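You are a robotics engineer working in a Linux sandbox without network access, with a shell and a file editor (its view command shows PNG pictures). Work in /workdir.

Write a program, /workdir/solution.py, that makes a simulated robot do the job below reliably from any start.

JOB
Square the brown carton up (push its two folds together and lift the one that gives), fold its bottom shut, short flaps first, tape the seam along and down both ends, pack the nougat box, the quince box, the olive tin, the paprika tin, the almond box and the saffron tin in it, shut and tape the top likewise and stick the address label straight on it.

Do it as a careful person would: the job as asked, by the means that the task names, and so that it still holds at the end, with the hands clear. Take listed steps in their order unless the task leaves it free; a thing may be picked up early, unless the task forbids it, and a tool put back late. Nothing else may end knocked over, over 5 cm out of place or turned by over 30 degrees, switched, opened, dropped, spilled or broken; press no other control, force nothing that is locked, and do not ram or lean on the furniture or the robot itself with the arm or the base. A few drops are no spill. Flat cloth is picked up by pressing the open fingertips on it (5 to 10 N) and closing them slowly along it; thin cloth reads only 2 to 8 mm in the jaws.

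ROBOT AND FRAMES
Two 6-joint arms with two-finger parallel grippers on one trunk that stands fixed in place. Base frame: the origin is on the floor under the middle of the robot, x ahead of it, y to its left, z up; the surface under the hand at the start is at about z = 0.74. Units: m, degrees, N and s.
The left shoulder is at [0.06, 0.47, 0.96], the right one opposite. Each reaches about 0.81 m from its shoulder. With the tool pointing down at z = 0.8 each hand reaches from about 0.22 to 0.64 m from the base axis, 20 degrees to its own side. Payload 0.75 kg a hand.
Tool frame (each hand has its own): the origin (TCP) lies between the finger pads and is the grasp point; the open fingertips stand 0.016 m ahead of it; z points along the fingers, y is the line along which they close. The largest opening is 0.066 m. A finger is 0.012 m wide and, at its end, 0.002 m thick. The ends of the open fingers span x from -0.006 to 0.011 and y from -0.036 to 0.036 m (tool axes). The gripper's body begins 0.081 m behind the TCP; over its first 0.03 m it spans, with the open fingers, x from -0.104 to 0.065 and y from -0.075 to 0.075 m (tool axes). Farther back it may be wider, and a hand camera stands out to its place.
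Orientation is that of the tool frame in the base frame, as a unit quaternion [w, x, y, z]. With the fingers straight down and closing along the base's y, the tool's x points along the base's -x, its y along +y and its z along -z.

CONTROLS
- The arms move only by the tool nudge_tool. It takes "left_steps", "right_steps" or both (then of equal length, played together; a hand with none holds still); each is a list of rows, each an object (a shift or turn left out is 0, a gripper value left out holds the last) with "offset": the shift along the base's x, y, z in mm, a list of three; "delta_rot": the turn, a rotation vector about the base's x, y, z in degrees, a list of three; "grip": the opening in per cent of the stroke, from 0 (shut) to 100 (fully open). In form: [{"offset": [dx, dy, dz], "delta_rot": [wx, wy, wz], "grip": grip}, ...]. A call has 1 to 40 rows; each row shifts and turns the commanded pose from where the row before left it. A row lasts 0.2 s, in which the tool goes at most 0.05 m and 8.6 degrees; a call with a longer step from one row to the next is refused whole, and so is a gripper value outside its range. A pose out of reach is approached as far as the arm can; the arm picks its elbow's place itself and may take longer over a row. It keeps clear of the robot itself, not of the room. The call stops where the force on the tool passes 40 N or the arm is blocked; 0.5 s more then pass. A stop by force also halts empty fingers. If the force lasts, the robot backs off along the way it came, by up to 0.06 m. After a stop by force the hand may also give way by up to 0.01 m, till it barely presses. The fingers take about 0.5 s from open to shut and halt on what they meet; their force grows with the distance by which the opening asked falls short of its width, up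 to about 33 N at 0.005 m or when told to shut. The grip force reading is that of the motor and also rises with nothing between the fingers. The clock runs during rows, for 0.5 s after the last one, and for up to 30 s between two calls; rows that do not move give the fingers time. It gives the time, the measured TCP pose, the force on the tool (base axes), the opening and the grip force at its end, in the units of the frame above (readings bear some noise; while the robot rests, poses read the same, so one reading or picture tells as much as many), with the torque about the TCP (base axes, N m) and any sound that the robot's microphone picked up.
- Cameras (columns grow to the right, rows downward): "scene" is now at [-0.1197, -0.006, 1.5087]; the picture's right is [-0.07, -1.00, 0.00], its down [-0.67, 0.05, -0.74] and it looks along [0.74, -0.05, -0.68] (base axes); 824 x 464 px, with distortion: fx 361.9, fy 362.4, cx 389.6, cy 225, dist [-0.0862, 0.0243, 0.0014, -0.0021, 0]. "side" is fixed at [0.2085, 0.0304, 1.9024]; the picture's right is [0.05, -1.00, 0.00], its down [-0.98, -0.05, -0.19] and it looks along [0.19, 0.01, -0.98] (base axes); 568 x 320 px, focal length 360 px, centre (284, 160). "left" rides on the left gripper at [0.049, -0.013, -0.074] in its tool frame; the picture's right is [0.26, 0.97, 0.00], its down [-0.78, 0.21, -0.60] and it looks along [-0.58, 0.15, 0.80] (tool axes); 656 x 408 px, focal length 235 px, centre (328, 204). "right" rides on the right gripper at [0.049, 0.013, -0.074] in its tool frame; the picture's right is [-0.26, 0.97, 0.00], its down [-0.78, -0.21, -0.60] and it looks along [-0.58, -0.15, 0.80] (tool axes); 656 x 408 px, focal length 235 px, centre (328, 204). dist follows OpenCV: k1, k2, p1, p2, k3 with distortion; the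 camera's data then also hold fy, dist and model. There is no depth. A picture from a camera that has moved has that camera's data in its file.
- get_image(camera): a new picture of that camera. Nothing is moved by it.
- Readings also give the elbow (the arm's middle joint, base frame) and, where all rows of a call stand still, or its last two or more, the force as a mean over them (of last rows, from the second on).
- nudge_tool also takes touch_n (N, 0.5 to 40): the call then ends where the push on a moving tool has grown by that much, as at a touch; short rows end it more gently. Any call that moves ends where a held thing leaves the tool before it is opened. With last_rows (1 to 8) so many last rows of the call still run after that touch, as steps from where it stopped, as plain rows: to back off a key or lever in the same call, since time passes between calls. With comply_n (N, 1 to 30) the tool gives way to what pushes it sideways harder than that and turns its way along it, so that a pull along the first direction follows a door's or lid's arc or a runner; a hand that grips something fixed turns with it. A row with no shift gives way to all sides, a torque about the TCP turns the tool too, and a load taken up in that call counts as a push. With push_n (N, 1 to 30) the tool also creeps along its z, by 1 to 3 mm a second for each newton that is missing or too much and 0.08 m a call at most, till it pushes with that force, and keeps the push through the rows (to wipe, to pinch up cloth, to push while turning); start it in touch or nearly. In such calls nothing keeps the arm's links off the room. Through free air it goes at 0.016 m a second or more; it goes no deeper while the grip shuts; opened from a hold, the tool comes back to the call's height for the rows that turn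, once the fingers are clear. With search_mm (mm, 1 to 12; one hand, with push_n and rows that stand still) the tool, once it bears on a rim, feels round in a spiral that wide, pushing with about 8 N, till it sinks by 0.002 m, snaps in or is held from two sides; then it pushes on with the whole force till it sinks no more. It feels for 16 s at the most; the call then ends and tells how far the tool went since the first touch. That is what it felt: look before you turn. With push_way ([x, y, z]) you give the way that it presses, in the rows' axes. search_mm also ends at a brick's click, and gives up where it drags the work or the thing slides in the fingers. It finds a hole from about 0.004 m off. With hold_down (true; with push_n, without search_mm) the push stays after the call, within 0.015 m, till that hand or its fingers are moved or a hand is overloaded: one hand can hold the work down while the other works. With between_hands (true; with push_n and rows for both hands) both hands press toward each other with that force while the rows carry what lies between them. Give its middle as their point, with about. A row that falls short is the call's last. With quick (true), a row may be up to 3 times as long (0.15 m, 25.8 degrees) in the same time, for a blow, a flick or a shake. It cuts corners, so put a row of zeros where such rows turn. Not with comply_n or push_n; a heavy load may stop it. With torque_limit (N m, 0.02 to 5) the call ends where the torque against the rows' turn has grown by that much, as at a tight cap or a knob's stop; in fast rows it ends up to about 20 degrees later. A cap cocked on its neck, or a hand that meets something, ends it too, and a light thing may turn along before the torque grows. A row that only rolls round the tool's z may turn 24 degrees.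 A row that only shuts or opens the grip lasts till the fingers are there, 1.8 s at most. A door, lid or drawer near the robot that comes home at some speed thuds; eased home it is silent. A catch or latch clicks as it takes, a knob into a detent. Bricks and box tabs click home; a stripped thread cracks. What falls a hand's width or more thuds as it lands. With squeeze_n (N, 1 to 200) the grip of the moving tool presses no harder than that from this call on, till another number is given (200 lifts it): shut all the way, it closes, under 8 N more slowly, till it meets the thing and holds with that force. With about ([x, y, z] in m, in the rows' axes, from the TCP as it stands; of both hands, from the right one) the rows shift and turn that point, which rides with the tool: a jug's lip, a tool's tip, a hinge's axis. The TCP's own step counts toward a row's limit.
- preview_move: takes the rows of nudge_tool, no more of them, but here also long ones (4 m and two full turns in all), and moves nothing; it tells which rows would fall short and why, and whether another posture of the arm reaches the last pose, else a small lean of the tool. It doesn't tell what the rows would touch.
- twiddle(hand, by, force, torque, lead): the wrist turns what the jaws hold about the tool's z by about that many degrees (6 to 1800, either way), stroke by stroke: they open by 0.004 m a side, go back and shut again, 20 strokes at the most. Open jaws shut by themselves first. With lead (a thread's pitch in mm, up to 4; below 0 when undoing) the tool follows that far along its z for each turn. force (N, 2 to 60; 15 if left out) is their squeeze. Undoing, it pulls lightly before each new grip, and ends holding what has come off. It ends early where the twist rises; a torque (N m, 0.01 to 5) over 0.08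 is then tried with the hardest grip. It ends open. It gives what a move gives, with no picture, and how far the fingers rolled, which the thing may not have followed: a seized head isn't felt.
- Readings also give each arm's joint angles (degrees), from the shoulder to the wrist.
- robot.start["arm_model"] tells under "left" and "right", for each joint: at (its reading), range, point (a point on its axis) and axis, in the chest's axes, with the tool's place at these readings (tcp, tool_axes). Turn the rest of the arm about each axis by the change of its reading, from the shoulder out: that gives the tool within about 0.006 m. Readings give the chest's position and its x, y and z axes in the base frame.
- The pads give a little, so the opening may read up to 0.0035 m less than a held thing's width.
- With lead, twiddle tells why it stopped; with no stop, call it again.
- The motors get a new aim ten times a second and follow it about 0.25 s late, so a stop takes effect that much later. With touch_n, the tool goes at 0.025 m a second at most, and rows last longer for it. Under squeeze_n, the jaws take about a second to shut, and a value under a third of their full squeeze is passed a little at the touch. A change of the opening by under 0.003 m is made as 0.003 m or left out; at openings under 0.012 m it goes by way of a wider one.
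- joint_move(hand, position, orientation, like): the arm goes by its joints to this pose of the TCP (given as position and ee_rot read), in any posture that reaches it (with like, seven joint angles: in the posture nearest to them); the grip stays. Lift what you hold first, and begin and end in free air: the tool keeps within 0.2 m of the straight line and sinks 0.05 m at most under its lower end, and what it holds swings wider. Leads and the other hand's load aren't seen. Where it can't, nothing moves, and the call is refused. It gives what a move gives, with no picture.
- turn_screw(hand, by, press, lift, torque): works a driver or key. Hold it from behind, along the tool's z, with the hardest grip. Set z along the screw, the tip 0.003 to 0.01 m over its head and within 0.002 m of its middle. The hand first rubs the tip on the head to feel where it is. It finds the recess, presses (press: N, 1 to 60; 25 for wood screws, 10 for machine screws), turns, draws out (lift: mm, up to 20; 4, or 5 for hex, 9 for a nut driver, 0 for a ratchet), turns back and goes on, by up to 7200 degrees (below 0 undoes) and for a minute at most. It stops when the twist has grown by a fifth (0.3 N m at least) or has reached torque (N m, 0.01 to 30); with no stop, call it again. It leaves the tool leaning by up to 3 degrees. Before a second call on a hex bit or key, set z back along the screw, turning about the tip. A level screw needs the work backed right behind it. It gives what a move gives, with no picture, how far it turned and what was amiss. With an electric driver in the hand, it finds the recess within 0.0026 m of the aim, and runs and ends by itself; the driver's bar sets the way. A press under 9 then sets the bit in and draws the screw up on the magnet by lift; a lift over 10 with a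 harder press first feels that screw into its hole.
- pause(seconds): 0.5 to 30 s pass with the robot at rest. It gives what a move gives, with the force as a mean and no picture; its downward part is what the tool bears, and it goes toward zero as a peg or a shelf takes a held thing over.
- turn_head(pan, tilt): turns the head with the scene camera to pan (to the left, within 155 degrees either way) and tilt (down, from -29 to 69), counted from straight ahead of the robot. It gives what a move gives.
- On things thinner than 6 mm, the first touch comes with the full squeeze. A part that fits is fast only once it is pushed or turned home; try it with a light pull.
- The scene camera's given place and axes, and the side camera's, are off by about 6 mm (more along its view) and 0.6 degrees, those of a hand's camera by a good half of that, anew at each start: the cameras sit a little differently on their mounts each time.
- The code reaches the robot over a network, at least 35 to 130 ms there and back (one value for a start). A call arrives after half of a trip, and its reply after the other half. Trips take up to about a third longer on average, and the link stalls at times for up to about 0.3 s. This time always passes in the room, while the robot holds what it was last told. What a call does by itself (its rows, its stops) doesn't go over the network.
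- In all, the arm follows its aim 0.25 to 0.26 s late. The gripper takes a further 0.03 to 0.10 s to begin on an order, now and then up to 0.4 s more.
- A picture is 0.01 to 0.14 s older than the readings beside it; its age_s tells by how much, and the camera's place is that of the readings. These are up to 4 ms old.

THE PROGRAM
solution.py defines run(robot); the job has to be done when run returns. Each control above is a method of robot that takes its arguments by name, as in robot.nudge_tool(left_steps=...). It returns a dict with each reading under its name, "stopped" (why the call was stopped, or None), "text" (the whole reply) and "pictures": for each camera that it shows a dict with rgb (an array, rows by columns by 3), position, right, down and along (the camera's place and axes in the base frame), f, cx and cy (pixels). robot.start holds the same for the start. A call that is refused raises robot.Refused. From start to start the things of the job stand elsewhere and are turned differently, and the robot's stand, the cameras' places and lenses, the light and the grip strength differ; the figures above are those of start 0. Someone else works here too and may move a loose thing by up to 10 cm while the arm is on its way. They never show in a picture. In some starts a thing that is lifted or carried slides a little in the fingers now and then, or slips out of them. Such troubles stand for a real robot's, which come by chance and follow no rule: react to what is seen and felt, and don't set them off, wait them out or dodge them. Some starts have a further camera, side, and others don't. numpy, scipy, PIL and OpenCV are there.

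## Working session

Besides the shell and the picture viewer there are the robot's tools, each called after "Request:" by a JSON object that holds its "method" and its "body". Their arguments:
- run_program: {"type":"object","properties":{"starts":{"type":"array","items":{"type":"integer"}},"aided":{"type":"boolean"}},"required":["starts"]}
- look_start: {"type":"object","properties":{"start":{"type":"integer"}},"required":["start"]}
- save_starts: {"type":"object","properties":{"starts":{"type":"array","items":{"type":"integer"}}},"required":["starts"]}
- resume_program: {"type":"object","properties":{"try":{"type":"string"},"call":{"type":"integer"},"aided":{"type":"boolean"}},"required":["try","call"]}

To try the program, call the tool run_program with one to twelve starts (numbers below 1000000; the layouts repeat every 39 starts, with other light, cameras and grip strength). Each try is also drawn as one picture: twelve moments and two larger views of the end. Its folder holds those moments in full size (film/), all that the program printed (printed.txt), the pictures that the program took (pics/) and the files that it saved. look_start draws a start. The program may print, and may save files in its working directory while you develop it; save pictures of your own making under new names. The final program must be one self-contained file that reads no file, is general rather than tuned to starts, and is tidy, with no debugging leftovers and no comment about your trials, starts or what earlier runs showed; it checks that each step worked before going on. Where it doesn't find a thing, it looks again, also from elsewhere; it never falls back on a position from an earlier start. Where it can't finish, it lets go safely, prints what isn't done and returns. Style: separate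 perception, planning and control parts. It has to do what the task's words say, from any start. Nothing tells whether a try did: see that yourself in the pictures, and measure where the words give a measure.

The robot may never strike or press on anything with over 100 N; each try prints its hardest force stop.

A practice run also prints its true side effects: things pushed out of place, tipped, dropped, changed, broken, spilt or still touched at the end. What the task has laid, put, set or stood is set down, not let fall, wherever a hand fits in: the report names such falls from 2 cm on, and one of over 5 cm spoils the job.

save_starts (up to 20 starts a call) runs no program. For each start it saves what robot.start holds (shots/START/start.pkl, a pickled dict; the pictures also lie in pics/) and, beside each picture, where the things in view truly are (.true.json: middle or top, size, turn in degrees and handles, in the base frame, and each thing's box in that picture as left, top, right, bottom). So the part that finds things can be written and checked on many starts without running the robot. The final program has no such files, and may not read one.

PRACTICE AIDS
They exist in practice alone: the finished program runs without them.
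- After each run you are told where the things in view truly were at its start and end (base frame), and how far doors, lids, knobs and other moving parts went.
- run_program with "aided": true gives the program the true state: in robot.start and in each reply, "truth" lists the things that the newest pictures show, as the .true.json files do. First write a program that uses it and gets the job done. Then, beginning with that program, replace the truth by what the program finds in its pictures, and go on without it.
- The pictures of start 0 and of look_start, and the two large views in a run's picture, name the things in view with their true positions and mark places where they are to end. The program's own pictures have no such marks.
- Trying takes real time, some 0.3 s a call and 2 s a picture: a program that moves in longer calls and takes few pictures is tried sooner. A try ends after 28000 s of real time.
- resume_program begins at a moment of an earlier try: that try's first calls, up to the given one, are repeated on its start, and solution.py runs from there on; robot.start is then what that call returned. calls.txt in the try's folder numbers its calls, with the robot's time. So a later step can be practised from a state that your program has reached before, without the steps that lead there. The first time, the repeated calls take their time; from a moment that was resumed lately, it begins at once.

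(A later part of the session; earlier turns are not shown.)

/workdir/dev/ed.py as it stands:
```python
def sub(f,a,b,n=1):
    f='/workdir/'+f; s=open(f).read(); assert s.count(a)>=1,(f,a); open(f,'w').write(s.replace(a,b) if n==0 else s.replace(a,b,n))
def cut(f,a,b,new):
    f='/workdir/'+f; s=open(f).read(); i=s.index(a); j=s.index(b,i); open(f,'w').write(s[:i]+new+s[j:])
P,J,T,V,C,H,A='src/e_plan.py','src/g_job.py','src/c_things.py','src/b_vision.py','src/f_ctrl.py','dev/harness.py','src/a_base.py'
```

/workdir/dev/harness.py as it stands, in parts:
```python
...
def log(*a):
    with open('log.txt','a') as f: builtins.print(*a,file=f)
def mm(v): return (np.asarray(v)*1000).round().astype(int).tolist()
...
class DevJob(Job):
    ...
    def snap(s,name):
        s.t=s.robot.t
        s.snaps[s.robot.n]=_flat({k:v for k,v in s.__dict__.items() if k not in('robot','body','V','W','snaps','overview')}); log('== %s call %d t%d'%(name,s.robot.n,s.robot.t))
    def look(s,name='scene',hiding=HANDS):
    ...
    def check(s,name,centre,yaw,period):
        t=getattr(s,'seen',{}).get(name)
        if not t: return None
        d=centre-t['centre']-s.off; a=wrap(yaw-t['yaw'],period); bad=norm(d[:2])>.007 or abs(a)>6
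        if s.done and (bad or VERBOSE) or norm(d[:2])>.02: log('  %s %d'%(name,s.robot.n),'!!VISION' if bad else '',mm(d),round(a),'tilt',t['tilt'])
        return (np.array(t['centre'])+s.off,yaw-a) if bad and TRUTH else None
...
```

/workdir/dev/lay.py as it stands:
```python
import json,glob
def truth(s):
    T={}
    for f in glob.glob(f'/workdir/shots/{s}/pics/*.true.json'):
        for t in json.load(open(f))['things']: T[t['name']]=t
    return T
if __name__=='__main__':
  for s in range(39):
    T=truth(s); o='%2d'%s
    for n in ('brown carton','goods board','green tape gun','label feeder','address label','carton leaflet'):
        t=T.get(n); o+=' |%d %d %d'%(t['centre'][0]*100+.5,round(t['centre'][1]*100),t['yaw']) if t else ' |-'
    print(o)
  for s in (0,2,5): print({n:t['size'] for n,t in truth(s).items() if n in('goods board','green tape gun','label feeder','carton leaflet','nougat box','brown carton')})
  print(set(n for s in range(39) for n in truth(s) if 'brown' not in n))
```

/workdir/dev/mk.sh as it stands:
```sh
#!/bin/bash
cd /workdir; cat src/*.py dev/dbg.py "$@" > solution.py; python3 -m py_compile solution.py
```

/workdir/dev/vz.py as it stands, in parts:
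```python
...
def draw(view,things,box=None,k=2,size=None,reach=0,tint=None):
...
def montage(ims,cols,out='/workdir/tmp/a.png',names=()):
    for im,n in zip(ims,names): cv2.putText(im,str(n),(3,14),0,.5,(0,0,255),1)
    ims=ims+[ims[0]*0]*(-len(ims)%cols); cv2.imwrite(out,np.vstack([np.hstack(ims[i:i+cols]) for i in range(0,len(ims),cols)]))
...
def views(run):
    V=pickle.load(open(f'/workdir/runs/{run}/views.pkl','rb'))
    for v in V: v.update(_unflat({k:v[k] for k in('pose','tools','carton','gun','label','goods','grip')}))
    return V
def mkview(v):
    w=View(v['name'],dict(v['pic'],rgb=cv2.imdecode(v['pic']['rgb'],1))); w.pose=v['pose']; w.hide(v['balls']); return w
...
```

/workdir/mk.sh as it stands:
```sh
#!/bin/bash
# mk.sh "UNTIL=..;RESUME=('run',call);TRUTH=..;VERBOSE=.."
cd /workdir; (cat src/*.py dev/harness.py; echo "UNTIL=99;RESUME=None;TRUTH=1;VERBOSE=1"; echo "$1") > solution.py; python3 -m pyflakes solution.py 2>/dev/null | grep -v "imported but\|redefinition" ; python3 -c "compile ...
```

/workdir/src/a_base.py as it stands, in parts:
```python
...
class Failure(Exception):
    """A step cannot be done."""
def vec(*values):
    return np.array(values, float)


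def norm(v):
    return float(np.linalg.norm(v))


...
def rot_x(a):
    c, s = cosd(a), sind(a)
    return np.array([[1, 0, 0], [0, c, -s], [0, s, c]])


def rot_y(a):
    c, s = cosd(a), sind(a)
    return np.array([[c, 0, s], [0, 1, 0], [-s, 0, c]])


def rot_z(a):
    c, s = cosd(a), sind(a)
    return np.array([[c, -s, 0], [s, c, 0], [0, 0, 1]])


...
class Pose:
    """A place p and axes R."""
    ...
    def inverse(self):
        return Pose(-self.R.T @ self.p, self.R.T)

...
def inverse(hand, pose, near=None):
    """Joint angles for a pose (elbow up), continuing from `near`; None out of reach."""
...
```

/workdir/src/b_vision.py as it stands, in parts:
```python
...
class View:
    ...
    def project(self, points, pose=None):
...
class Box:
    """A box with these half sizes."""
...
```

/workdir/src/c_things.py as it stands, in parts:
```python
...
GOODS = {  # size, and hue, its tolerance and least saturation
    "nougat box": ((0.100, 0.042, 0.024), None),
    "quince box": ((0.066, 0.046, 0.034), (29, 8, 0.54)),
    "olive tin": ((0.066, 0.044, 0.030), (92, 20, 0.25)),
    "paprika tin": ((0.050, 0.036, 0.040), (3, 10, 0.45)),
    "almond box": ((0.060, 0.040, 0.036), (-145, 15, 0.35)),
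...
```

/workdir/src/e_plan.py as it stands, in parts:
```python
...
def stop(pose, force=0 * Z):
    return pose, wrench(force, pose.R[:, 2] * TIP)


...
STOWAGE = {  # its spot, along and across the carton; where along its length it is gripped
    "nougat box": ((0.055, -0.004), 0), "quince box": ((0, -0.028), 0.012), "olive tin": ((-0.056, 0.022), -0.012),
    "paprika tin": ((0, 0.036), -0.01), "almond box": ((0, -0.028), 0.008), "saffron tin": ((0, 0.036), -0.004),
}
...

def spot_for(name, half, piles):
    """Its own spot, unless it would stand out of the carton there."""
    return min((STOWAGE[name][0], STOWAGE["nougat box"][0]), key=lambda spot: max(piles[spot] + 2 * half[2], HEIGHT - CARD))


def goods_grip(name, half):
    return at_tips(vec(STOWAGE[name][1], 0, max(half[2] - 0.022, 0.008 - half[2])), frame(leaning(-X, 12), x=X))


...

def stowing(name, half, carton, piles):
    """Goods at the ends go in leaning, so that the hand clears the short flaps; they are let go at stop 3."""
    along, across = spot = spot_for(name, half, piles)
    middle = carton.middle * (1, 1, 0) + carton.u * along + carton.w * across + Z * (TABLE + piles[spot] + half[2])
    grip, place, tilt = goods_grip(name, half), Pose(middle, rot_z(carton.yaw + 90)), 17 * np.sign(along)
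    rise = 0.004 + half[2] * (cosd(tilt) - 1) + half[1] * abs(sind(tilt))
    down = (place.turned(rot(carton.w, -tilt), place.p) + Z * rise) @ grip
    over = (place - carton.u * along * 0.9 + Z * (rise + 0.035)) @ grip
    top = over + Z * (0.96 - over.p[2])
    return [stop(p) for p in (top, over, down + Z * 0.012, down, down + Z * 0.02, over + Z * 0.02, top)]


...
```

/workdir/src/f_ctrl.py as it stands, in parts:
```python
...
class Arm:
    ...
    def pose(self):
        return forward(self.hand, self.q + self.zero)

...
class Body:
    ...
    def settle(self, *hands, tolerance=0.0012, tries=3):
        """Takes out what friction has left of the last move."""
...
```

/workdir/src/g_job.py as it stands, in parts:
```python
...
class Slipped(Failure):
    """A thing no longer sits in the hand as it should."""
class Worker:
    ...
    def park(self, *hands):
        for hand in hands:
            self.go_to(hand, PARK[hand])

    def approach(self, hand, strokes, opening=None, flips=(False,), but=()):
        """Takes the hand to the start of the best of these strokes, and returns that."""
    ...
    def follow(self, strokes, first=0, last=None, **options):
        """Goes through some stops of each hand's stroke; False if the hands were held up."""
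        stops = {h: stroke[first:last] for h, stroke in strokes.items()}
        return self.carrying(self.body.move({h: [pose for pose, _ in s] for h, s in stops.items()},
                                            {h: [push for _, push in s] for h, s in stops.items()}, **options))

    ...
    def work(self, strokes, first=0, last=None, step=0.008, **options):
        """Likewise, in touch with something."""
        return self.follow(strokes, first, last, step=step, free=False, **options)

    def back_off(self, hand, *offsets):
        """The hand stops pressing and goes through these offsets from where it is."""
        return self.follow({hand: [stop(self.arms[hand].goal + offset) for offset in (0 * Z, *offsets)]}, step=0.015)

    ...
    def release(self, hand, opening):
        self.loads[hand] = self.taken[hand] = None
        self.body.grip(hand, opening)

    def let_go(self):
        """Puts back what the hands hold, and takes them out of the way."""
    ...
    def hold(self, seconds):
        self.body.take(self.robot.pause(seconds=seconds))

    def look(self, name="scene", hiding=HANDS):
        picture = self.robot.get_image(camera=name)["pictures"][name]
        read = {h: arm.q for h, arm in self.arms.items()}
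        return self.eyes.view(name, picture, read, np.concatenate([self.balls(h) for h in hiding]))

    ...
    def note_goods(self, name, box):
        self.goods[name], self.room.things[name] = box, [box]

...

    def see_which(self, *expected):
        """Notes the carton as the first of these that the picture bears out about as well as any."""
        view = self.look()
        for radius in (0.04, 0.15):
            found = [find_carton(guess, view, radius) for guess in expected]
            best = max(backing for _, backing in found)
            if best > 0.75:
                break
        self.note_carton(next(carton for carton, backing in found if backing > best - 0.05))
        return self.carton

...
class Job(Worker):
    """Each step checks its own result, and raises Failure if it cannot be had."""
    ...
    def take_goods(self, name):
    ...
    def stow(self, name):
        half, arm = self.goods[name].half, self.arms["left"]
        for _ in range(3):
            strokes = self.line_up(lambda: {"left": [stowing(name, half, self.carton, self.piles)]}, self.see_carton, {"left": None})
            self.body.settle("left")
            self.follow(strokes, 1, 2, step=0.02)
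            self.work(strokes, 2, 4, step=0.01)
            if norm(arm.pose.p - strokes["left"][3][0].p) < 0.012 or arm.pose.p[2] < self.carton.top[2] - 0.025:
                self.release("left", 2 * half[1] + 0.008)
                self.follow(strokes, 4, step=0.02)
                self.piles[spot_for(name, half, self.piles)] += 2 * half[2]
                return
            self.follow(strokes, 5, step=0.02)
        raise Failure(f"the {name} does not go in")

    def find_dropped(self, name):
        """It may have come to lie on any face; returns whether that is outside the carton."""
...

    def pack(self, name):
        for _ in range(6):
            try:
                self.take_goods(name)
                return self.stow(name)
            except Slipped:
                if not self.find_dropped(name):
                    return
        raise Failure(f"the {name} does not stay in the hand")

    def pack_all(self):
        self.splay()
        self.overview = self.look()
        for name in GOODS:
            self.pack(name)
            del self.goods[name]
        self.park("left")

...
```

```bash
cd /workdir && export PYTHONPATH=dev:tmp:$PYTHONPATH OMP_NUM_THREADS=1 && cat > tmp/e4.py <<'E'
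from ed import *
cut(P,'def spot_for(','def goods_grip(','''def too_tall(name, box):
    """Whether it stands on a face on which the flaps would not shut over it."""
    return 2 * box.half[2] > GOODS[name][0][2] + 0.0125


''')
sub(P,'along, across = spot = spot_for(name, half, piles)','along, across = spot = STOWAGE[name][0]')
sub(J,'self.piles[spot_for(name, half, self.piles)]','self.piles[STOWAGE[name][0]]')
sub(P,'''def stowing(''','''def tipping(box, tool, home):
    """Ways to lean a box that the tool has taken past its balance, so that it lies down at home; it is let go at stop 2."""
    grip, strokes = box.pose.inverse() @ tool, []
    for turn, side in itertools.product((0, 180, 90, 270, 45, 135, 225, 315), (1, -1)):
        R = home.pose.R @ rot_z(turn)
        edge = home.pose.p - R[:, 1] * side * box.half[2] + Z * (0.002 - home.half[2])
        down = Pose(edge, R @ rot_x(-47 * side)) @ Pose(box.half * (0, -side, 1), np.eye(3)) @ grip
        back = down - down.R[:, 2] * 0.045
        strokes.append([stop(p) for p in (down + Z * 0.08, down + Z * 0.015, down, back, back + Z * 0.06)])
    return strokes


def stowing(''')
cut(J,'    def pack(self, name):','    def pack_all(','''    def lay_flat(self, name, home):
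        box = self.goods[name]
        strokes = {"left": self.approach("left", tipping(box, self.taken["left"][2][0], home), but=("board",))}
        self.follow(strokes, 1, 2, step=0.02)
        self.body.settle("left")
        self.work(strokes, 2, 3, step=0.005)
        self.release("left", 2 * box.half[1] + 0.012)
        self.follow(strokes, 3, step=0.015)

    def pack(self, name):
        home = self.goods[name]
        for _ in range(8):
            with contextlib.suppress(Slipped):
                self.take_goods(name)
                if not too_tall(name, self.goods[name]):
                    return self.stow(name)
                self.lay_flat(name, home)
            if not self.find_dropped(name):
                return
        raise Failure(f"the {name} does not stay in the hand")

''')
sub(H,"('robot','body','V','W','snaps','overview')","('robot','body','V','W','snaps','overview','taken')")
sub(H,'''    def see_which(s''','''    def find_dropped(s,n):
        r=Job.find_dropped(s,n); t=s.seen.get(n); b=s.goods[n]
        log('  dropped',s.robot.n,n,r,mm(2*b.half),mm(b.pose.p),'true',t and (mm(t['centre']+s.off),t['tilt'])); return r
    def see_which(s''')
sub(H,"if s.done and (bad or VERBOSE) or norm(d[:2])>.02:","if s.done and (bad and (norm(d[:2])>.007 or t['tilt']<45) or VERBOSE) or norm(d[:2])>.02:")
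E
python tmp/e4.py && cat > dev/extra.py <<'E'
def _steps(s):
    def goods():
        s.overview=s.look(); rng=np.random.default_rng(int(s.robot.start['left_position'][0]*1e4))
        for name in GOODS:
            s.home,s.left_drops,s.rng=s.goods[name],(2 if name[0] in 'noqa' else 1),rng
            try: s.pack(name)
            except Failure as e: log('FAIL',name,e); s.let_go()
            g=s.goods.pop(name); s.goods[name]=g
        s.park('left')
    return [('survey',s.survey),('goods',goods)]
DevJob.steps=_steps
def _stow(s,name):
    box=s.goods[name]; grip=box.pose.inverse()@s.taken['left'][2][0]
    if s.left_drops:
        s.left_drops-=1; ways=[]
        for _ in range(30):
            R=rot_z(s.rng.uniform(0,360))@(rot_x(s.rng.choice([-1,1])*s.rng.uniform(55,70)) if s.rng.random()<.6 else rot_y(s.rng.choice([-1,1])*s.rng.uniform(55,75)))
            ways.append([stop(Pose(s.home.pose.p+Z*s.rng.uniform(.05,.07),R)@grip)])
        s.approach('left',ways); s.release('left',.066); s.hold(.5); s.back_off('left',Z*.03); raise Slipped('test')
    ways=[[stop(Pose(s.home.pose.p+Z*(box.half[2]-s.home.half[2]+z),s.home.pose.R@rot_z(t))@grip) for z in (.09,.002,.09)] for t in (0,180)]
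    st={'left':s.approach('left',ways,but=('board',))}; s.work(st,1,2,step=.02); s.release('left',2*box.half[1]+.01); s.follow(st,2)
    s.note_goods(name,Box(st['left'][1][0]@grip.inverse(),box.half)); s.park('left'); s.overview=s.look(); t=s.seen.get(name); log('put',name,mm(2*box.half),t and (mm(t['centre']),t['tilt']))
DevJob.stow=_stow
def _flatten(s,name,home): log('  lay_flat',s.robot.n); Job.lay_flat(s,name,home)
DevJob.lay_flat=_flatten
E
./mk.sh "UNTIL=10;RESUME=None;TRUTH=0;VERBOSE=0
$(cat dev/extra.py)"
```

```text
(no output)
```

Request:
{"method": "run_program", "body": {"starts": [126,127,128,129], "aided": true}}

```text
start 126: the program ran to its end; ended at 765 s after 410 calls; force stops 0; side effects: none; picture: runs/106_start126/film.png
truly, at the start (base frame, m): brown carton middle [0.437, 0.085, 0.742], turned -92.0 degrees; nougat box middle [0.601, 0.29, 0.762], turned -180.0 degrees; brown carton inside top [0.395, 0.087, 0.813], turned -92.0 degrees; quince box middle [0.652, 0.37, 0.767], turned -180.0 degrees; olive tin middle [0.548, 0.369, 0.765], turned -180.0 degrees; paprika tin middle [0.662, 0.45, 0.77], turned -180.0 degrees; almond box middle [0.548, 0.449, 0.768], turned -180.0 degrees; saffron tin middle [0.604, 0.514, 0.762], turned -180.0 degrees; address label middle [0.417, -0.437, 0.815], turned -74.0 degrees; brown carton back bottom flap middle [0.348, -0.052, 0.751], turned to 0.0 degrees (shut 90.0, open 0.0); brown carton front bottom flap middle [0.353, 0.088, 0.742], turned to 0.0 degrees (shut 90.0, open 0.0); brown carton back wall middle [0.432, -0.055, 0.751], turned to 178.0 degrees (shut 90.0, open 0.0); brown carton left bottom flap middle [0.358, 0.123, 0.748], turned to 0.0 degrees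 (shut 90.0, open 0.0); brown carton left wall middle [0.438, 0.12, 0.748], turned to 2.0 degrees (shut 90.0, open 0.0); brown carton back top flap middle [0.515, -0.058, 0.751], turned to 0.0 degrees (shut 90.0, open 0.0); brown carton front top flap middle [0.521, 0.082, 0.742], turned to 0.0 degrees (shut 90.0, open 0.0)
truly, at the end (base frame, m): nougat box middle [0.614, 0.267, 0.762], turned 33.0 degrees; brown carton inside top [0.395, 0.087, 0.813], turned -92.0 degrees; quince box middle [0.545, 0.356, 0.773], turned -104.0 degrees; olive tin middle [0.597, 0.346, 0.783], turned -134.0 degrees; paprika tin middle [0.666, 0.451, 0.775], turned -134.0 degrees; almond box middle [0.554, 0.451, 0.768], turned 10.0 degrees; saffron tin middle [0.608, 0.513, 0.762], turned -162.0 degrees; address label middle [0.417, -0.437, 0.815], turned -74.0 degrees; label feeder middle [0.454, -0.426, 0.777], turned -74.0 degrees; green tape gun middle [0.502, -0.261, 0.769], turned -2.0 degrees; goods board middle [0.6, 0.389, 0.745], turned -180.0 degrees
truly, parts that move: brown carton back bottom flap turns from 90 (shut) to 0 (open) degrees: 0 at the start, 0 to 0 on the way, 0 at the end; brown carton front bottom flap turns from 90 (shut) to 0 (open) degrees: 0 at the start, 0 to 0 on the way, 0 at the end; brown carton back wall turns from 90 (shut) to 0 (open) degrees: 178 at the start, 178 to 178 on the way, 178 at the end; brown carton left bottom flap turns from 90 (shut) to 0 (open) degrees: 0 at the start, 0 to 0 on the way, 0 at the end; brown carton left wall turns from 90 (shut) to 0 (open) degrees: 2 at the start, 2 to 2 on the way, 2 at the end; brown carton back top flap turns from 90 (shut) to 0 (open) degrees: 0 at the start, 0 to 0 on the way,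 0 at the end; brown carton front top flap turns from 90 (shut) to 0 (open) degrees: 0 at the start, 0 to 0 on the way, 0 at the end; brown carton left top flap turns from 90 (shut) to 0 (open) degrees: 0 at the start, 0 to 0 on the way, 0 at the end

start 127: the program ran to its end; ended at 584 s after 306 calls; force stops 0; side effects: none; picture: runs/106_start127/film.png
truly, at the start (base frame, m): nougat box middle [0.507, 0.211, 0.762], turned -171.0 degrees; brown carton inside top [0.434, 0.011, 0.813], turned -95.0 degrees; quince box middle [0.545, 0.298, 0.767], turned -171.0 degrees; olive tin middle [0.443, 0.281, 0.765], turned -171.0 degrees; paprika tin middle [0.542, 0.379, 0.77], turned -171.0 degrees; almond box middle [0.43, 0.36, 0.768], turned -171.0 degrees; saffron tin middle [0.475, 0.432, 0.762], turned -171.0 degrees; address label middle [0.488, -0.485, 0.815], turned -115.0 degrees; brown carton back bottom flap middle [0.38, -0.125, 0.751], turned to 0.0 degrees (shut 90.0, open 0.0); brown carton back wall middle [0.463, -0.132, 0.751], turned to 178.0 degrees (shut 90.0, open 0.0); brown carton front bottom flap middle [0.392, 0.015, 0.742], turned to 0.0 degrees (shut 90.0, open 0.0); brown carton left bottom flap middle [0.399, 0.049, 0.748], turned to 0.0 degrees (shut 90.0, open 0.0); brown carton left wall middle [0.479, 0.042, 0.748], turned to 2.0 degrees (shut 90.0, open 0.0); brown carton back top flap middle [0.547, -0.14, 0.751], turned to 0.0 degrees (shut 90.0, open 0.0); green tape gun middle [0.448, -0.307, 0.769], turned 5.0 degrees; brown carton front top flap middle [0.559, 0.0, 0.742], turned to 0.0 degrees (shut 90.0, open 0.0)
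truly, at the end (base frame, m): nougat box middle [0.509, 0.209, 0.762], turned 9.0 degrees; brown carton inside top [0.434, 0.011, 0.813], turned -95.0 degrees; quince box middle [0.645, 0.274, 0.779], turned -174.0 degrees; olive tin middle [0.447, 0.281, 0.765], turned -168.0 degrees; paprika tin middle [0.543, 0.377, 0.77], turned 16.0 degrees; almond box middle [0.431, 0.36, 0.768], turned 14.0 degrees; saffron tin middle [0.475, 0.428, 0.762], turned 20.0 degrees; address label middle [0.488, -0.485, 0.815], turned -115.0 degrees; label feeder middle [0.522, -0.501, 0.777], turned -115.0 degrees; green tape gun middle [0.448, -0.307, 0.769], turned 5.0 degrees; goods board middle [0.491, 0.309, 0.745], turned -171.0 degrees; brown carton right bottom flap middle [0.381, -0.16, 0.744], turned to -0.0 degrees (shut 90.0, open 0.0)
truly, parts that move: brown carton back bottom flap turns from 90 (shut) to 0 (open) degrees: 0 at the start, 0 to 0 on the way, 0 at the end; brown carton back wall turns from 90 (shut) to 0 (open) degrees: 178 at the start, 178 to 178 on the way, 178 at the end; brown carton front bottom flap turns from 90 (shut) to 0 (open) degrees: 0 at the start, 0 to 0 on the way, 0 at the end; brown carton left bottom flap turns from 90 (shut) to 0 (open) degrees: 0 at the start, 0 to 0 on the way, 0 at the end; brown carton left wall turns from 90 (shut) to 0 (open) degrees: 2 at the start, 2 to 2 on the way, 2 at the end; brown carton back top flap turns from 90 (shut) to 0 (open) degrees: 0 at the start, 0 to 0 on the way, 0 at the end; brown carton front top flap turns from 90 (shut) to 0 (open) degrees: 0 at the start, 0 to 0 on the way, 0 at the end; brown carton left top flap turns from 90 (shut) to 0 (open) degrees: 0 at the start, 0 to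 0 on the way, 0 at the end

start 128: the program ran to its end; ended at 710 s after 397 calls; force stops 0; side effects: none; picture: runs/106_start128/film.png
truly, at the start (base frame, m): brown carton middle [0.439, 0.079, 0.742], turned -80.0 degrees; nougat box middle [0.552, 0.312, 0.762], turned -96.0 degrees; brown carton inside top [0.398, 0.071, 0.813], turned -80.0 degrees; quince box middle [0.479, 0.373, 0.767], turned -96.0 degrees; olive tin middle [0.467, 0.269, 0.765], turned -96.0 degrees; paprika tin middle [0.4, 0.392, 0.77], turned -96.0 degrees; almond box middle [0.388, 0.278, 0.768], turned -96.0 degrees; saffron tin middle [0.33, 0.342, 0.762], turned -96.0 degrees; address label middle [0.473, -0.434, 0.815], turned -95.0 degrees; brown carton back bottom flap middle [0.382, -0.074, 0.751], turned to 0.0 degrees (shut 90.0, open 0.0); goods board middle [0.453, 0.323, 0.745], turned -96.0 degrees; brown carton back wall middle [0.464, -0.059, 0.751], turned to 178.0 degrees (shut 90.0, open 0.0); brown carton front bottom flap middle [0.357, 0.064, 0.742], turned to 0.0 degrees (shut 90.0, open 0.0); brown carton left bottom flap middle [0.354, 0.099, 0.748], turned to 0.0 degrees (shut 90.0, open 0.0); brown carton left wall middle [0.433, 0.113, 0.748], turned to 2.0 degrees (shut 90.0, open 0.0); brown carton back top flap middle [0.547, -0.044, 0.751], turned to 0.0 degrees (shut 90.0, open 0.0)
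truly, at the end (base frame, m): brown carton middle [0.439, 0.079, 0.742], turned -80.0 degrees; nougat box middle [0.562, 0.31, 0.762], turned 61.0 degrees; brown carton inside top [0.398, 0.071, 0.813], turned -80.0 degrees; quince box middle [0.481, 0.376, 0.767], turned 79.0 degrees; olive tin middle [0.469, 0.271, 0.765], turned 93.0 degrees; paprika tin middle [0.393, 0.398, 0.77], turned -124.0 degrees; almond box middle [0.395, 0.279, 0.768], turned -123.0 degrees; saffron tin middle [0.332, 0.343, 0.762], turned 56.0 degrees; address label middle [0.473, -0.434, 0.815], turned -95.0 degrees; label feeder middle [0.511, -0.438, 0.777], turned -95.0 degrees; goods board middle [0.453, 0.323, 0.745], turned -96.0 degrees; green tape gun middle [0.455, -0.251, 0.769], turned 1.0 degrees
truly, parts that move: brown carton back bottom flap turns from 90 (shut) to 0 (open) degrees: 0 at the start, 0 to 0 on the way, 0 at the end; brown carton back wall turns from 90 (shut) to 0 (open) degrees: 178 at the start, 178 to 178 on the way, 178 at the end; brown carton front bottom flap turns from 90 (shut) to 0 (open) degrees: 0 at the start, 0 to 0 on the way, 0 at the end; brown carton left bottom flap turns from 90 (shut) to 0 (open) degrees: 0 at the start, 0 to 0 on the way, 0 at the end; brown carton left wall turns from 90 (shut) to 0 (open) degrees: 2 at the start, 2 to 2 on the way, 2 at the end; brown carton back top flap turns from 90 (shut) to 0 (open) degrees: 0 at the start, 0 to 0 on the way, 0 at the end; brown carton left top flap turns from 90 (shut) to 0 (open) degrees: 0 at the start, 0 to 0 on the way, 0 at the end; brown carton front top flap turns from 90 (shut) to 0 (open) degrees: 0 at the start, 0 to 0 on the way, 0 at the end

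start 129: the program ran to its end; ended at 691 s after 367 calls; force stops 0; side effects: none; picture: runs/106_start129/film.png
truly, at the start (base frame, m): brown carton middle [0.462, 0.034, 0.742], turned -123.0 degrees; nougat box middle [0.47, 0.331, 0.762], turned 88.0 degrees; brown carton inside top [0.427, 0.057, 0.813], turned -123.0 degrees; quince box middle [0.548, 0.276, 0.767], turned 88.0 degrees; olive tin middle [0.552, 0.38, 0.765], turned 88.0 degrees; paprika tin middle [0.628, 0.262, 0.77], turned 88.0 degrees; almond box middle [0.632, 0.376, 0.768], turned 88.0 degrees; saffron tin middle [0.694, 0.317, 0.762], turned 88.0 degrees; address label middle [0.45, -0.517, 0.815], turned -68.0 degrees; brown carton back bottom flap middle [0.315, -0.037, 0.751], turned to 0.0 degrees (shut 90.0, open 0.0); brown carton back wall middle [0.386, -0.083, 0.751], turned to 178.0 degrees (shut 90.0, open 0.0); brown carton front bottom flap middle [0.392, 0.08, 0.742], turned to 0.0 degrees (shut 90.0, open 0.0); brown carton back top flap middle [0.456, -0.129, 0.751], turned to 0.0 degrees (shut 90.0, open 0.0); brown carton left bottom flap middle [0.414, 0.107, 0.748], turned to 0.0 degrees (shut 90.0, open 0.0); brown carton left wall middle [0.481, 0.064, 0.748], turned to 2.0 degrees (shut 90.0, open 0.0); goods board middle [0.57, 0.327, 0.745], turned 88.0 degrees
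truly, at the end (base frame, m): nougat box middle [0.464, 0.312, 0.762], turned 176.0 degrees; brown carton inside top [0.427, 0.057, 0.813], turned -123.0 degrees; quince box middle [0.543, 0.279, 0.767], turned 98.0 degrees; olive tin middle [0.554, 0.38, 0.765], turned -71.0 degrees; paprika tin middle [0.626, 0.258, 0.775], turned -126.0 degrees; almond box middle [0.632, 0.38, 0.768], turned -70.0 degrees; saffron tin middle [0.692, 0.317, 0.762], turned -101.0 degrees; address label middle [0.45, -0.517, 0.815], turned -68.0 degrees; label feeder middle [0.485, -0.503, 0.777], turned -68.0 degrees; green tape gun middle [0.447, -0.311, 0.769], turned 7.0 degrees; goods board middle [0.57, 0.327, 0.745], turned 88.0 degrees
truly, parts that move: brown carton back bottom flap turns from 90 (shut) to 0 (open) degrees: 0 at the start, 0 to 0 on the way, 0 at the end; brown carton back wall turns from 90 (shut) to 0 (open) degrees: 178 at the start, 178 to 178 on the way, 178 at the end; brown carton front bottom flap turns from 90 (shut) to 0 (open) degrees: 0 at the start, 0 to 0 on the way, 0 at the end; brown carton back top flap turns from 90 (shut) to 0 (open) degrees: 0 at the start, 0 to 0 on the way, 0 at the end; brown carton left bottom flap turns from 90 (shut) to 0 (open) degrees: 0 at the start, 0 to 0 on the way, 0 at the end; brown carton left wall turns from 90 (shut) to 0 (open) degrees: 2 at the start, 2 to 2 on the way, 2 at the end; brown carton front top flap turns from 90 (shut) to 0 (open) degrees: 0 at the start, 0 to 0 on the way, 0 at the end; brown carton left top flap turns from 90 (shut) to 0 (open) degrees: 0 at the start, 0 to 0 on the way, 0 at the end
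```

```bash
cd /workdir && for d in runs/106_*; do echo $d; grep -v "^flat\|^==" $d/log.txt | cut -c1-140 | sed 's/ box\| tin//; s/dropped/dr/; s/, /,/g' | head -50; done
```

```text
runs/106_start126
  nougat 62 !!VISION [-51,-30,-10] -19 tilt 0
  dr 70 nougat False [100,42,24] [564,234,752] true ([615,264,762],0)
  quince 80 !!VISION [16,-2,0] -89 tilt 0
  dr 84 quince True [66,46,34] [635,383,767] true ([633,383,767],0)
  dr 100 quince True [66,46,34] [762,404,757] true ([760,404,757],180)
  quince 115 !!VISION [21,7,-16] 82 tilt 90
  dr 119 quince True [46,34,66] [647,361,783] true ([646,361,783],90)
  lay_flat 128
  quince 136 !!VISION [6,-13,16] -53 tilt 0
  dr 140 quince True [66,46,34] [658,371,767] true ([656,371,767],0)
  quince 153 !!VISION [2,-6,2] 85 tilt 0
put quince [66,46,34] ([653,369,767],0)
  olive 167 !!VISION [28,17,-18] 77 tilt 90
  olive 171 !!VISION [56,22,-18] 69 tilt 90
  dr 171 olive True [66,44,30] [657,366,765] true ([601,344,783],90)
  olive 173 !!VISION [58,21,-18] 65 tilt 90
  olive 186 !!VISION [69,25,-18] -36 tilt 90
FAIL olive the olive tin is not to be seen
  !204 t395 send stopped in row 5 (left hand): the held thing left the tool; the commanded p  [0.4,0.8,-0.2] [0.8,0.5,1.0]
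  paprika 206 !!VISION [10,5,0] -2 tilt 0
  dr 210 paprika True [50,36,40] [687,437,770] true ([685,436,770],0)
  paprika 224 !!VISION [17,7,-5] 0 tilt 90
  dr 228 paprika True [40,36,50] [651,449,775] true ([649,449,775],90)
  paprika 239 !!VISION [20,-2,2] -21 tilt 90
put paprika [40,36,50] ([666,451,775],90)
  almond 255 !!VISION [29,3,-12] 27 tilt 90
  dr 259 almond True [40,36,60] [549,458,780] true ([548,458,780],90)
  lay_flat 268
  almond 277 !!VISION [10,1,12] -31 tilt 0
  dr 281 almond True [60,40,36] [548,451,768] true ([546,450,768],0)
  almond 295 !!VISION [7,5,0] -4 tilt 0
  dr 299 almond True [60,40,36] [567,459,768] true ([565,458,768],0)
  !308 t594 send stopped in row 5 (left hand): the held thing left the tool; the commanded p  [0.9,0.1,-2.2] [0.0,0.6,-0.4]
  almond 312 !!VISION [25,13,-12] 52 tilt 90
  dr 316 almond True [40,36,60] [578,451,780] true ([576,450,780],90)
  lay_flat 323
  almond 333 !!VISION [29,13,12] -13 tilt 180
  dr 337 almond True [60,40,36] [554,443,768] true ([553,442,768],180)
put almond [60,40,36] ([554,451,768],180)
  saffron 367 !!VISION [22,8,-9] -44 tilt 90
  dr 371 saffron True [34,24,42] [601,514,771] true ([598,513,771],90)
  lay_flat 380
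  dr 394 saffron True [42,34,24] [610,515,762] true ([608,515,762],180)
put saffron [42,34,24] ([608,513,762],180)
cpu 104
runs/106_start127
  dr 64 nougat True [100,42,24] [524,223,762] true ([527,223,762],0)
  nougat 76 !!VISION [-24,-12,0] 8 tilt 0
  dr 80 nougat True [100,42,24] [490,184,762] true ([493,184,762],0)
  nougat 91 !!VISION [12,32,2] -56 tilt 0
put nougat [100,42,24] ([510,211,762],0)
  dr 112 quince True [66,46,34] [575,272,767] true ([579,271,767],0)
  quince 127 !!VISION [25,13,-22] 9 tilt 90
  dr 135 quince False [66,46,34] [671,291,757] true ([646,279,779],90)
  olive 150 !!VISION [-7,4,0] 0 tilt 0
  dr 150 olive True [66,44,30] [491,289,765] true ([499,285,765],0)
  olive 152 !!VISION [-8,0,0] 0 tilt 0
  olive 163 !!VISION [9,-2,0] 1 tilt 0
  dr 167 olive True [66,44,30] [469,307,765] true ([472,308,765],0)
  dr 185 olive True [66,44,30] [431,319,765] true ([434,319,765],0)
  olive 195 !!VISION [10,-34,2] -17 tilt 0
put olive [66,44,30] ([447,281,765],0)
  paprika 211 !!VISION [-3,12,0] 81 tilt 0
  dr 215 paprika True [50,36,40] [543,372,770] true ([548,372,770],0)
  paprika 228 !!VISION [-8,11,2] -8 tilt 0
put paprika [50,36,40] ([543,377,770],0)
  almond 245 !!VISION [-9,11,0] 89 tilt 0
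  dr 249 almond True [60,40,36] [426,377,768] true ([431,377,768],0)
  almond 261 !!VISION [-1,6,0] -6 tilt 0
  dr 265 almond True [60,40,36] [441,370,768] true ([445,370,768],0)
  almond 275 !!VISION [-15,-5,2] 68 tilt 0
put almond [60,40,36] ([431,360,768],0)
  saffron 289 !!VISION [0,-2,0] 13 tilt 0
  dr 293 saffron True [42,34,24] [475,448,762] true ([479,448,762],0)
  saffron 303 !!VISION [-7,-12,2] 49 tilt 0
put saffron [42,34,24] ([475,428,762],0)
cpu 80
runs/106_start128
  dr 68 nougat True [100,42,24] [573,294,762] true ([575,293,762],0)
  nougat 83 !!VISION [-9,8,0] 1 tilt 0
  dr 87 nougat True [100,42,24] [580,329,762] true ([582,328,762],0)
  nougat 99 !!VISION [-15,-17,2] -88 tilt 0
put nougat [100,42,24] ([562,310,762],0)
  quince 114 !!VISION [15,-2,-16] -84 tilt 90
  dr 118 quince True [46,34,66] [460,379,783] true ([462,378,783],90)
  lay_flat 126
  quince 134 !!VISION [-5,-19,16] 36 tilt 0
  dr 138 quince True [66,46,34] [482,371,767] true ([485,370,767],0)
  dr 157 quince True [66,46,34] [473,354,767] true ([475,353,767],0)
  quince 168 !!VISION [5,20,2] -62 tilt 0
put quince [66,46,34] ([481,374,767],0)
  olive 183 !!VISION [2,5,0] 17 tilt 0
  dr 187 olive True [66,44,30] [488,275,765] true ([489,275,765],0)
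  olive 200 !!VISION [10,3,0] -9 tilt 0
  olive 204 !!VISION [-3,7,0] -1 tilt 0
  dr 204 olive True [66,44,30] [457,314,765] true ([460,308,765],0)
  olive 217 !!VISION [9,-39,2] 70 tilt 0
put olive [66,44,30] ([469,271,765],0)
  paprika 221 !!VISION [8,20,0] 89 tilt 0
  paprika 238 !!VISION [8,0,0] 19 tilt 0
  dr 246 paprika False [50,36,40] [401,398,770] true ([394,398,770],0)
  almond 260 !!VISION [15,15,-12] 47 tilt 90
  dr 264 almond True [40,36,60] [379,270,780] true ([381,270,780],90)
  lay_flat 273
  almond 283 !!VISION [-10,-9,12] -6 tilt 0
  dr 287 almond True [60,40,36] [396,280,768] true ([398,281,768],0)
  almond 302 !!VISION [11,10,-12] -16 tilt 90
  dr 306 almond True [40,36,60] [410,264,780] true ([413,263,780],90)
  lay_flat 313
  almond 322 !!VISION [5,-6,12] 85 tilt 0
  dr 326 almond True [60,40,36] [393,279,768] true ([395,279,768],0)
  almond 339 !!VISION [0,-1,2] -9 tilt 0
put almond [60,40,36] ([395,279,768],0)
  saffron 356 !!VISION [9,11,-9] -30 tilt 90
  dr 360 saffron True [34,24,42] [340,348,771] true ([342,349,771],90)
  lay_flat 368
  saffron 381 !!VISION [-9,5,0] -1 tilt 180
  dr 381 saffron True [42,34,24] [326,357,762] true ([335,352,762],180)
  saffron 394 !!VISION [-2,-10,2] -87 tilt 180
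put saffron [42,34,24] ([332,343,762],180)
cpu 99
runs/106_start129
  nougat 62 !!VISION [-18,-18,0] 35 tilt 0
  dr 66 nougat True [100,42,24] [452,298,762] true ([454,298,762],0)
  nougat 81 !!VISION [-74,-60,-10] 4 tilt 0
  dr 89 nougat False [100,42,24] [389,254,752] true ([463,315,762],0)
  dr 108 quince True [66,46,34] [522,245,767] true ([523,245,767],0)
  dr 125 quince True [66,46,34] [573,278,767] true ([574,277,767],0)
  quince 138 !!VISION [-33,2,2] -76 tilt 0
put quince [66,46,34] ([543,279,767],0)
  olive 157 !!VISION [9,14,0] -33 tilt 0
  olive 161 !!VISION [-9,6,7] 0 tilt 0
  dr 161 olive True [66,30,44] [529,376,772] true ([538,370,765],0)
  olive 163 !!VISION [-11,5,7] 1 tilt 0
  lay_flat 168
  olive 171 !!VISION [-6,9,7] 11 tilt 0
  dr 175 olive True [66,44,30] [539,368,765] true ([540,368,765],0)
  olive 187 !!VISION [28,12,-18] -10 tilt 90
  dr 191 olive True [44,30,66] [543,397,783] true ([544,397,783],90)
  lay_flat 200
  olive 210 !!VISION [-15,-5,18] 80 tilt 0
  dr 214 olive True [66,44,30] [550,389,765] true ([551,389,765],0)
  olive 227 !!VISION [0,-3,2] 42 tilt 0
put olive [66,44,30] ([554,380,765],0)
  paprika 246 !!VISION [10,9,-5] -12 tilt 90
  dr 250 paprika True [40,36,50] [617,284,775] true ([618,285,775],90)
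  paprika 260 !!VISION [4,-17,2] 65 tilt 90
put paprika [40,36,50] ([626,258,775],90)
  almond 279 !!VISION [-4,10,0] 12 tilt 0
  dr 283 almond True [60,40,36] [643,375,768] true ([645,374,768],0)
  almond 298 !!VISION [14,2,0] 28 tilt 0
  dr 302 almond True [60,40,36] [633,380,768] true ([635,379,768],0)
  almond 315 !!VISION [-3,3,2] 81 tilt 0
put almond [60,40,36] ([636,376,768],0)
  !326 t609 send stopped in row 4 (left hand): the held thing left the tool; the commanded p  [-0.4,-0.4,-0.4] [0.3,-0.4,0.2]
  saffron 328 !!VISION [6,7,0] 3 tilt 0
  dr 332 saffron True [42,34,24] [695,320,762] true ([695,320,762],0)
  saffron 347 !!VISION [8,14,0] -4 tilt 0
  dr 351 saffron True [42,34,24] [693,312,762] true ([694,311,762],0)
  saffron 364 !!VISION [-6,11,2] -19 tilt 0
put saffron [42,34,24] ([692,317,762],0)
cpu 94
```

```bash
cd /workdir && export PYTHONPATH=dev:tmp:$PYTHONPATH OMP_NUM_THREADS=1 && cat > tmp/m8.py <<'E'
from vz import *
ims=[];N=[]
for r,n,name in (('126',62,'nougat box'),('129',81,'nougat box'),('126',167,'olive tin'),('127',127,'quince box'),('128',238,'paprika tin')):
    V=views('106_start'+r); i=[k for k,v in enumerate(V) if v['n']==n][0]; b=[v for v in V[:i] if v['name']=='scene' and v['by'][0] in('find_dropped','goods','_stow')][-1]
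    t=vec(*V[i]['T'][name]['centre'])+V[i]['off']
    for v in (b,V[i],V[i+1],V[i+2]):
        w=mkview(v); w.clear[:]=1; p=w.project(t); R=75 if v['name']=='scene' else 170
        ims.append(draw(w,[[v['goods'][name]]] if v is not b else [],np.r_[p-(R,R*.75),p+(R,R*.75)],size=(280,210))); N.append('%s %d'%(r,v['n']))
montage(ims,4,names=N)
E
python tmp/m8.py; sed -n '/^def match(/,/^def fit/p' src/b_vision.py
```

```text
def match(view, likeness, model, middle, radius, yaws, cell=0.003, unlike=0):
    """Seeks a thing within radius of middle, by its likeness in each pixel.

    model turns (x, y, yaw) into parts, of which the first so many are unlike the thing.
    Returns the best (x, y, yaw) and its score, 1 at best.
    """
    eye, shadows = view.pose.p, []
    for yaw in yaws:
        rays = [part.corners() - eye for part in model(vec(*middle[:2], yaw))]
        shadows.append([(eye + r * (middle[2] - eye[2]) / np.minimum(r[:, 2:], -0.02) - middle)[:, :2] for r in rays])
    border = 0.012
    half = int(np.ceil((max(np.abs(s).max() for shadow in shadows for s in shadow) + border) / cell)) + 1
    seen = view.on_plane(2 * likeness - 1, middle, (round(radius / cell) + half) * cell, cell)
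    best = (-9.0, None)
    for yaw, shadow in zip(yaws, shadows):
        inside = np.zeros((2 * half + 1,) * 2, np.float32)
        for i, points in reversed(list(enumerate(shadow))):
            cv2.fillConvexPoly(inside, cv2.convexHull(np.int32((points / cell + half) * 16)), int(i >= unlike), shift=4)
        ring = cv2.dilate(inside, disc(border / cell)) - inside
        scores = cv2.matchTemplate(seen, 0.6 * inside / inside.sum() - 0.4 * ring / ring.sum(), cv2.TM_CCORR)
        _, score, _, place = cv2.minMaxLoc(scores)
        if score > best[0]:
            best = (score, vec(*(middle[:2] + (np.array(place) - len(scores) // 2) * cell), yaw))
    return best[1], best[0]


def edge_gauge(view, blur):
    """A function that tells how well an outline lies on edges of the picture, for each set of places of its points."""
    soft = np.log(cv2.GaussianBlur(view.rgb, (0, 0), blur) + 0.15)
    slopes = [cv2.Sobel(soft, -1, 1 - k, k) * view.clear[..., None] * blur / 8 for k in (0, 1)]

    def gauge(outline, places):
        uv = view.project(places)
        across, along = (np.linalg.norm(sum(sample(slopes[k], uv) * way[:, k:k + 1] for k in (0, 1)), axis=2)
                         for way in (outline.normal, outline.normal[:, ::-1] * (1, -1)))
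        return np.clip((across - along) / 0.1, -0.3, 1).mean(1)
    return gauge


def match_edges(view, model, guess, radius, turn, screens=(), cell=0.002):
    """The (x, y, yaw) near the guess at which the model's edges lie best on edges of the picture."""
    gauge = edge_gauge(view, max(0.6 * cell * view.focal[0] / norm(view.pose.p - model(guess)[0].pose.p), 0.8))
    steps = np.arange(-radius, radius + 1e-6, cell)
    shifts = np.array([(x, y, 0) for x in steps for y in steps])
    best = (-1.0, guess)
    for yaw in guess[2] + np.arange(-turn, turn + 1, 4):
        outline = Outline(model(vec(*guess[:2], yaw)), view, screens=screens)
        if len(outline.uv) > 10:
            scores = gauge(outline, outline.points + shifts[:, None])
            if scores.max() > best[0]:
                best = (scores.max(), vec(*(guess[:2] + shifts[scores.argmax(), :2]), yaw))
    return best[1], best[0]
```

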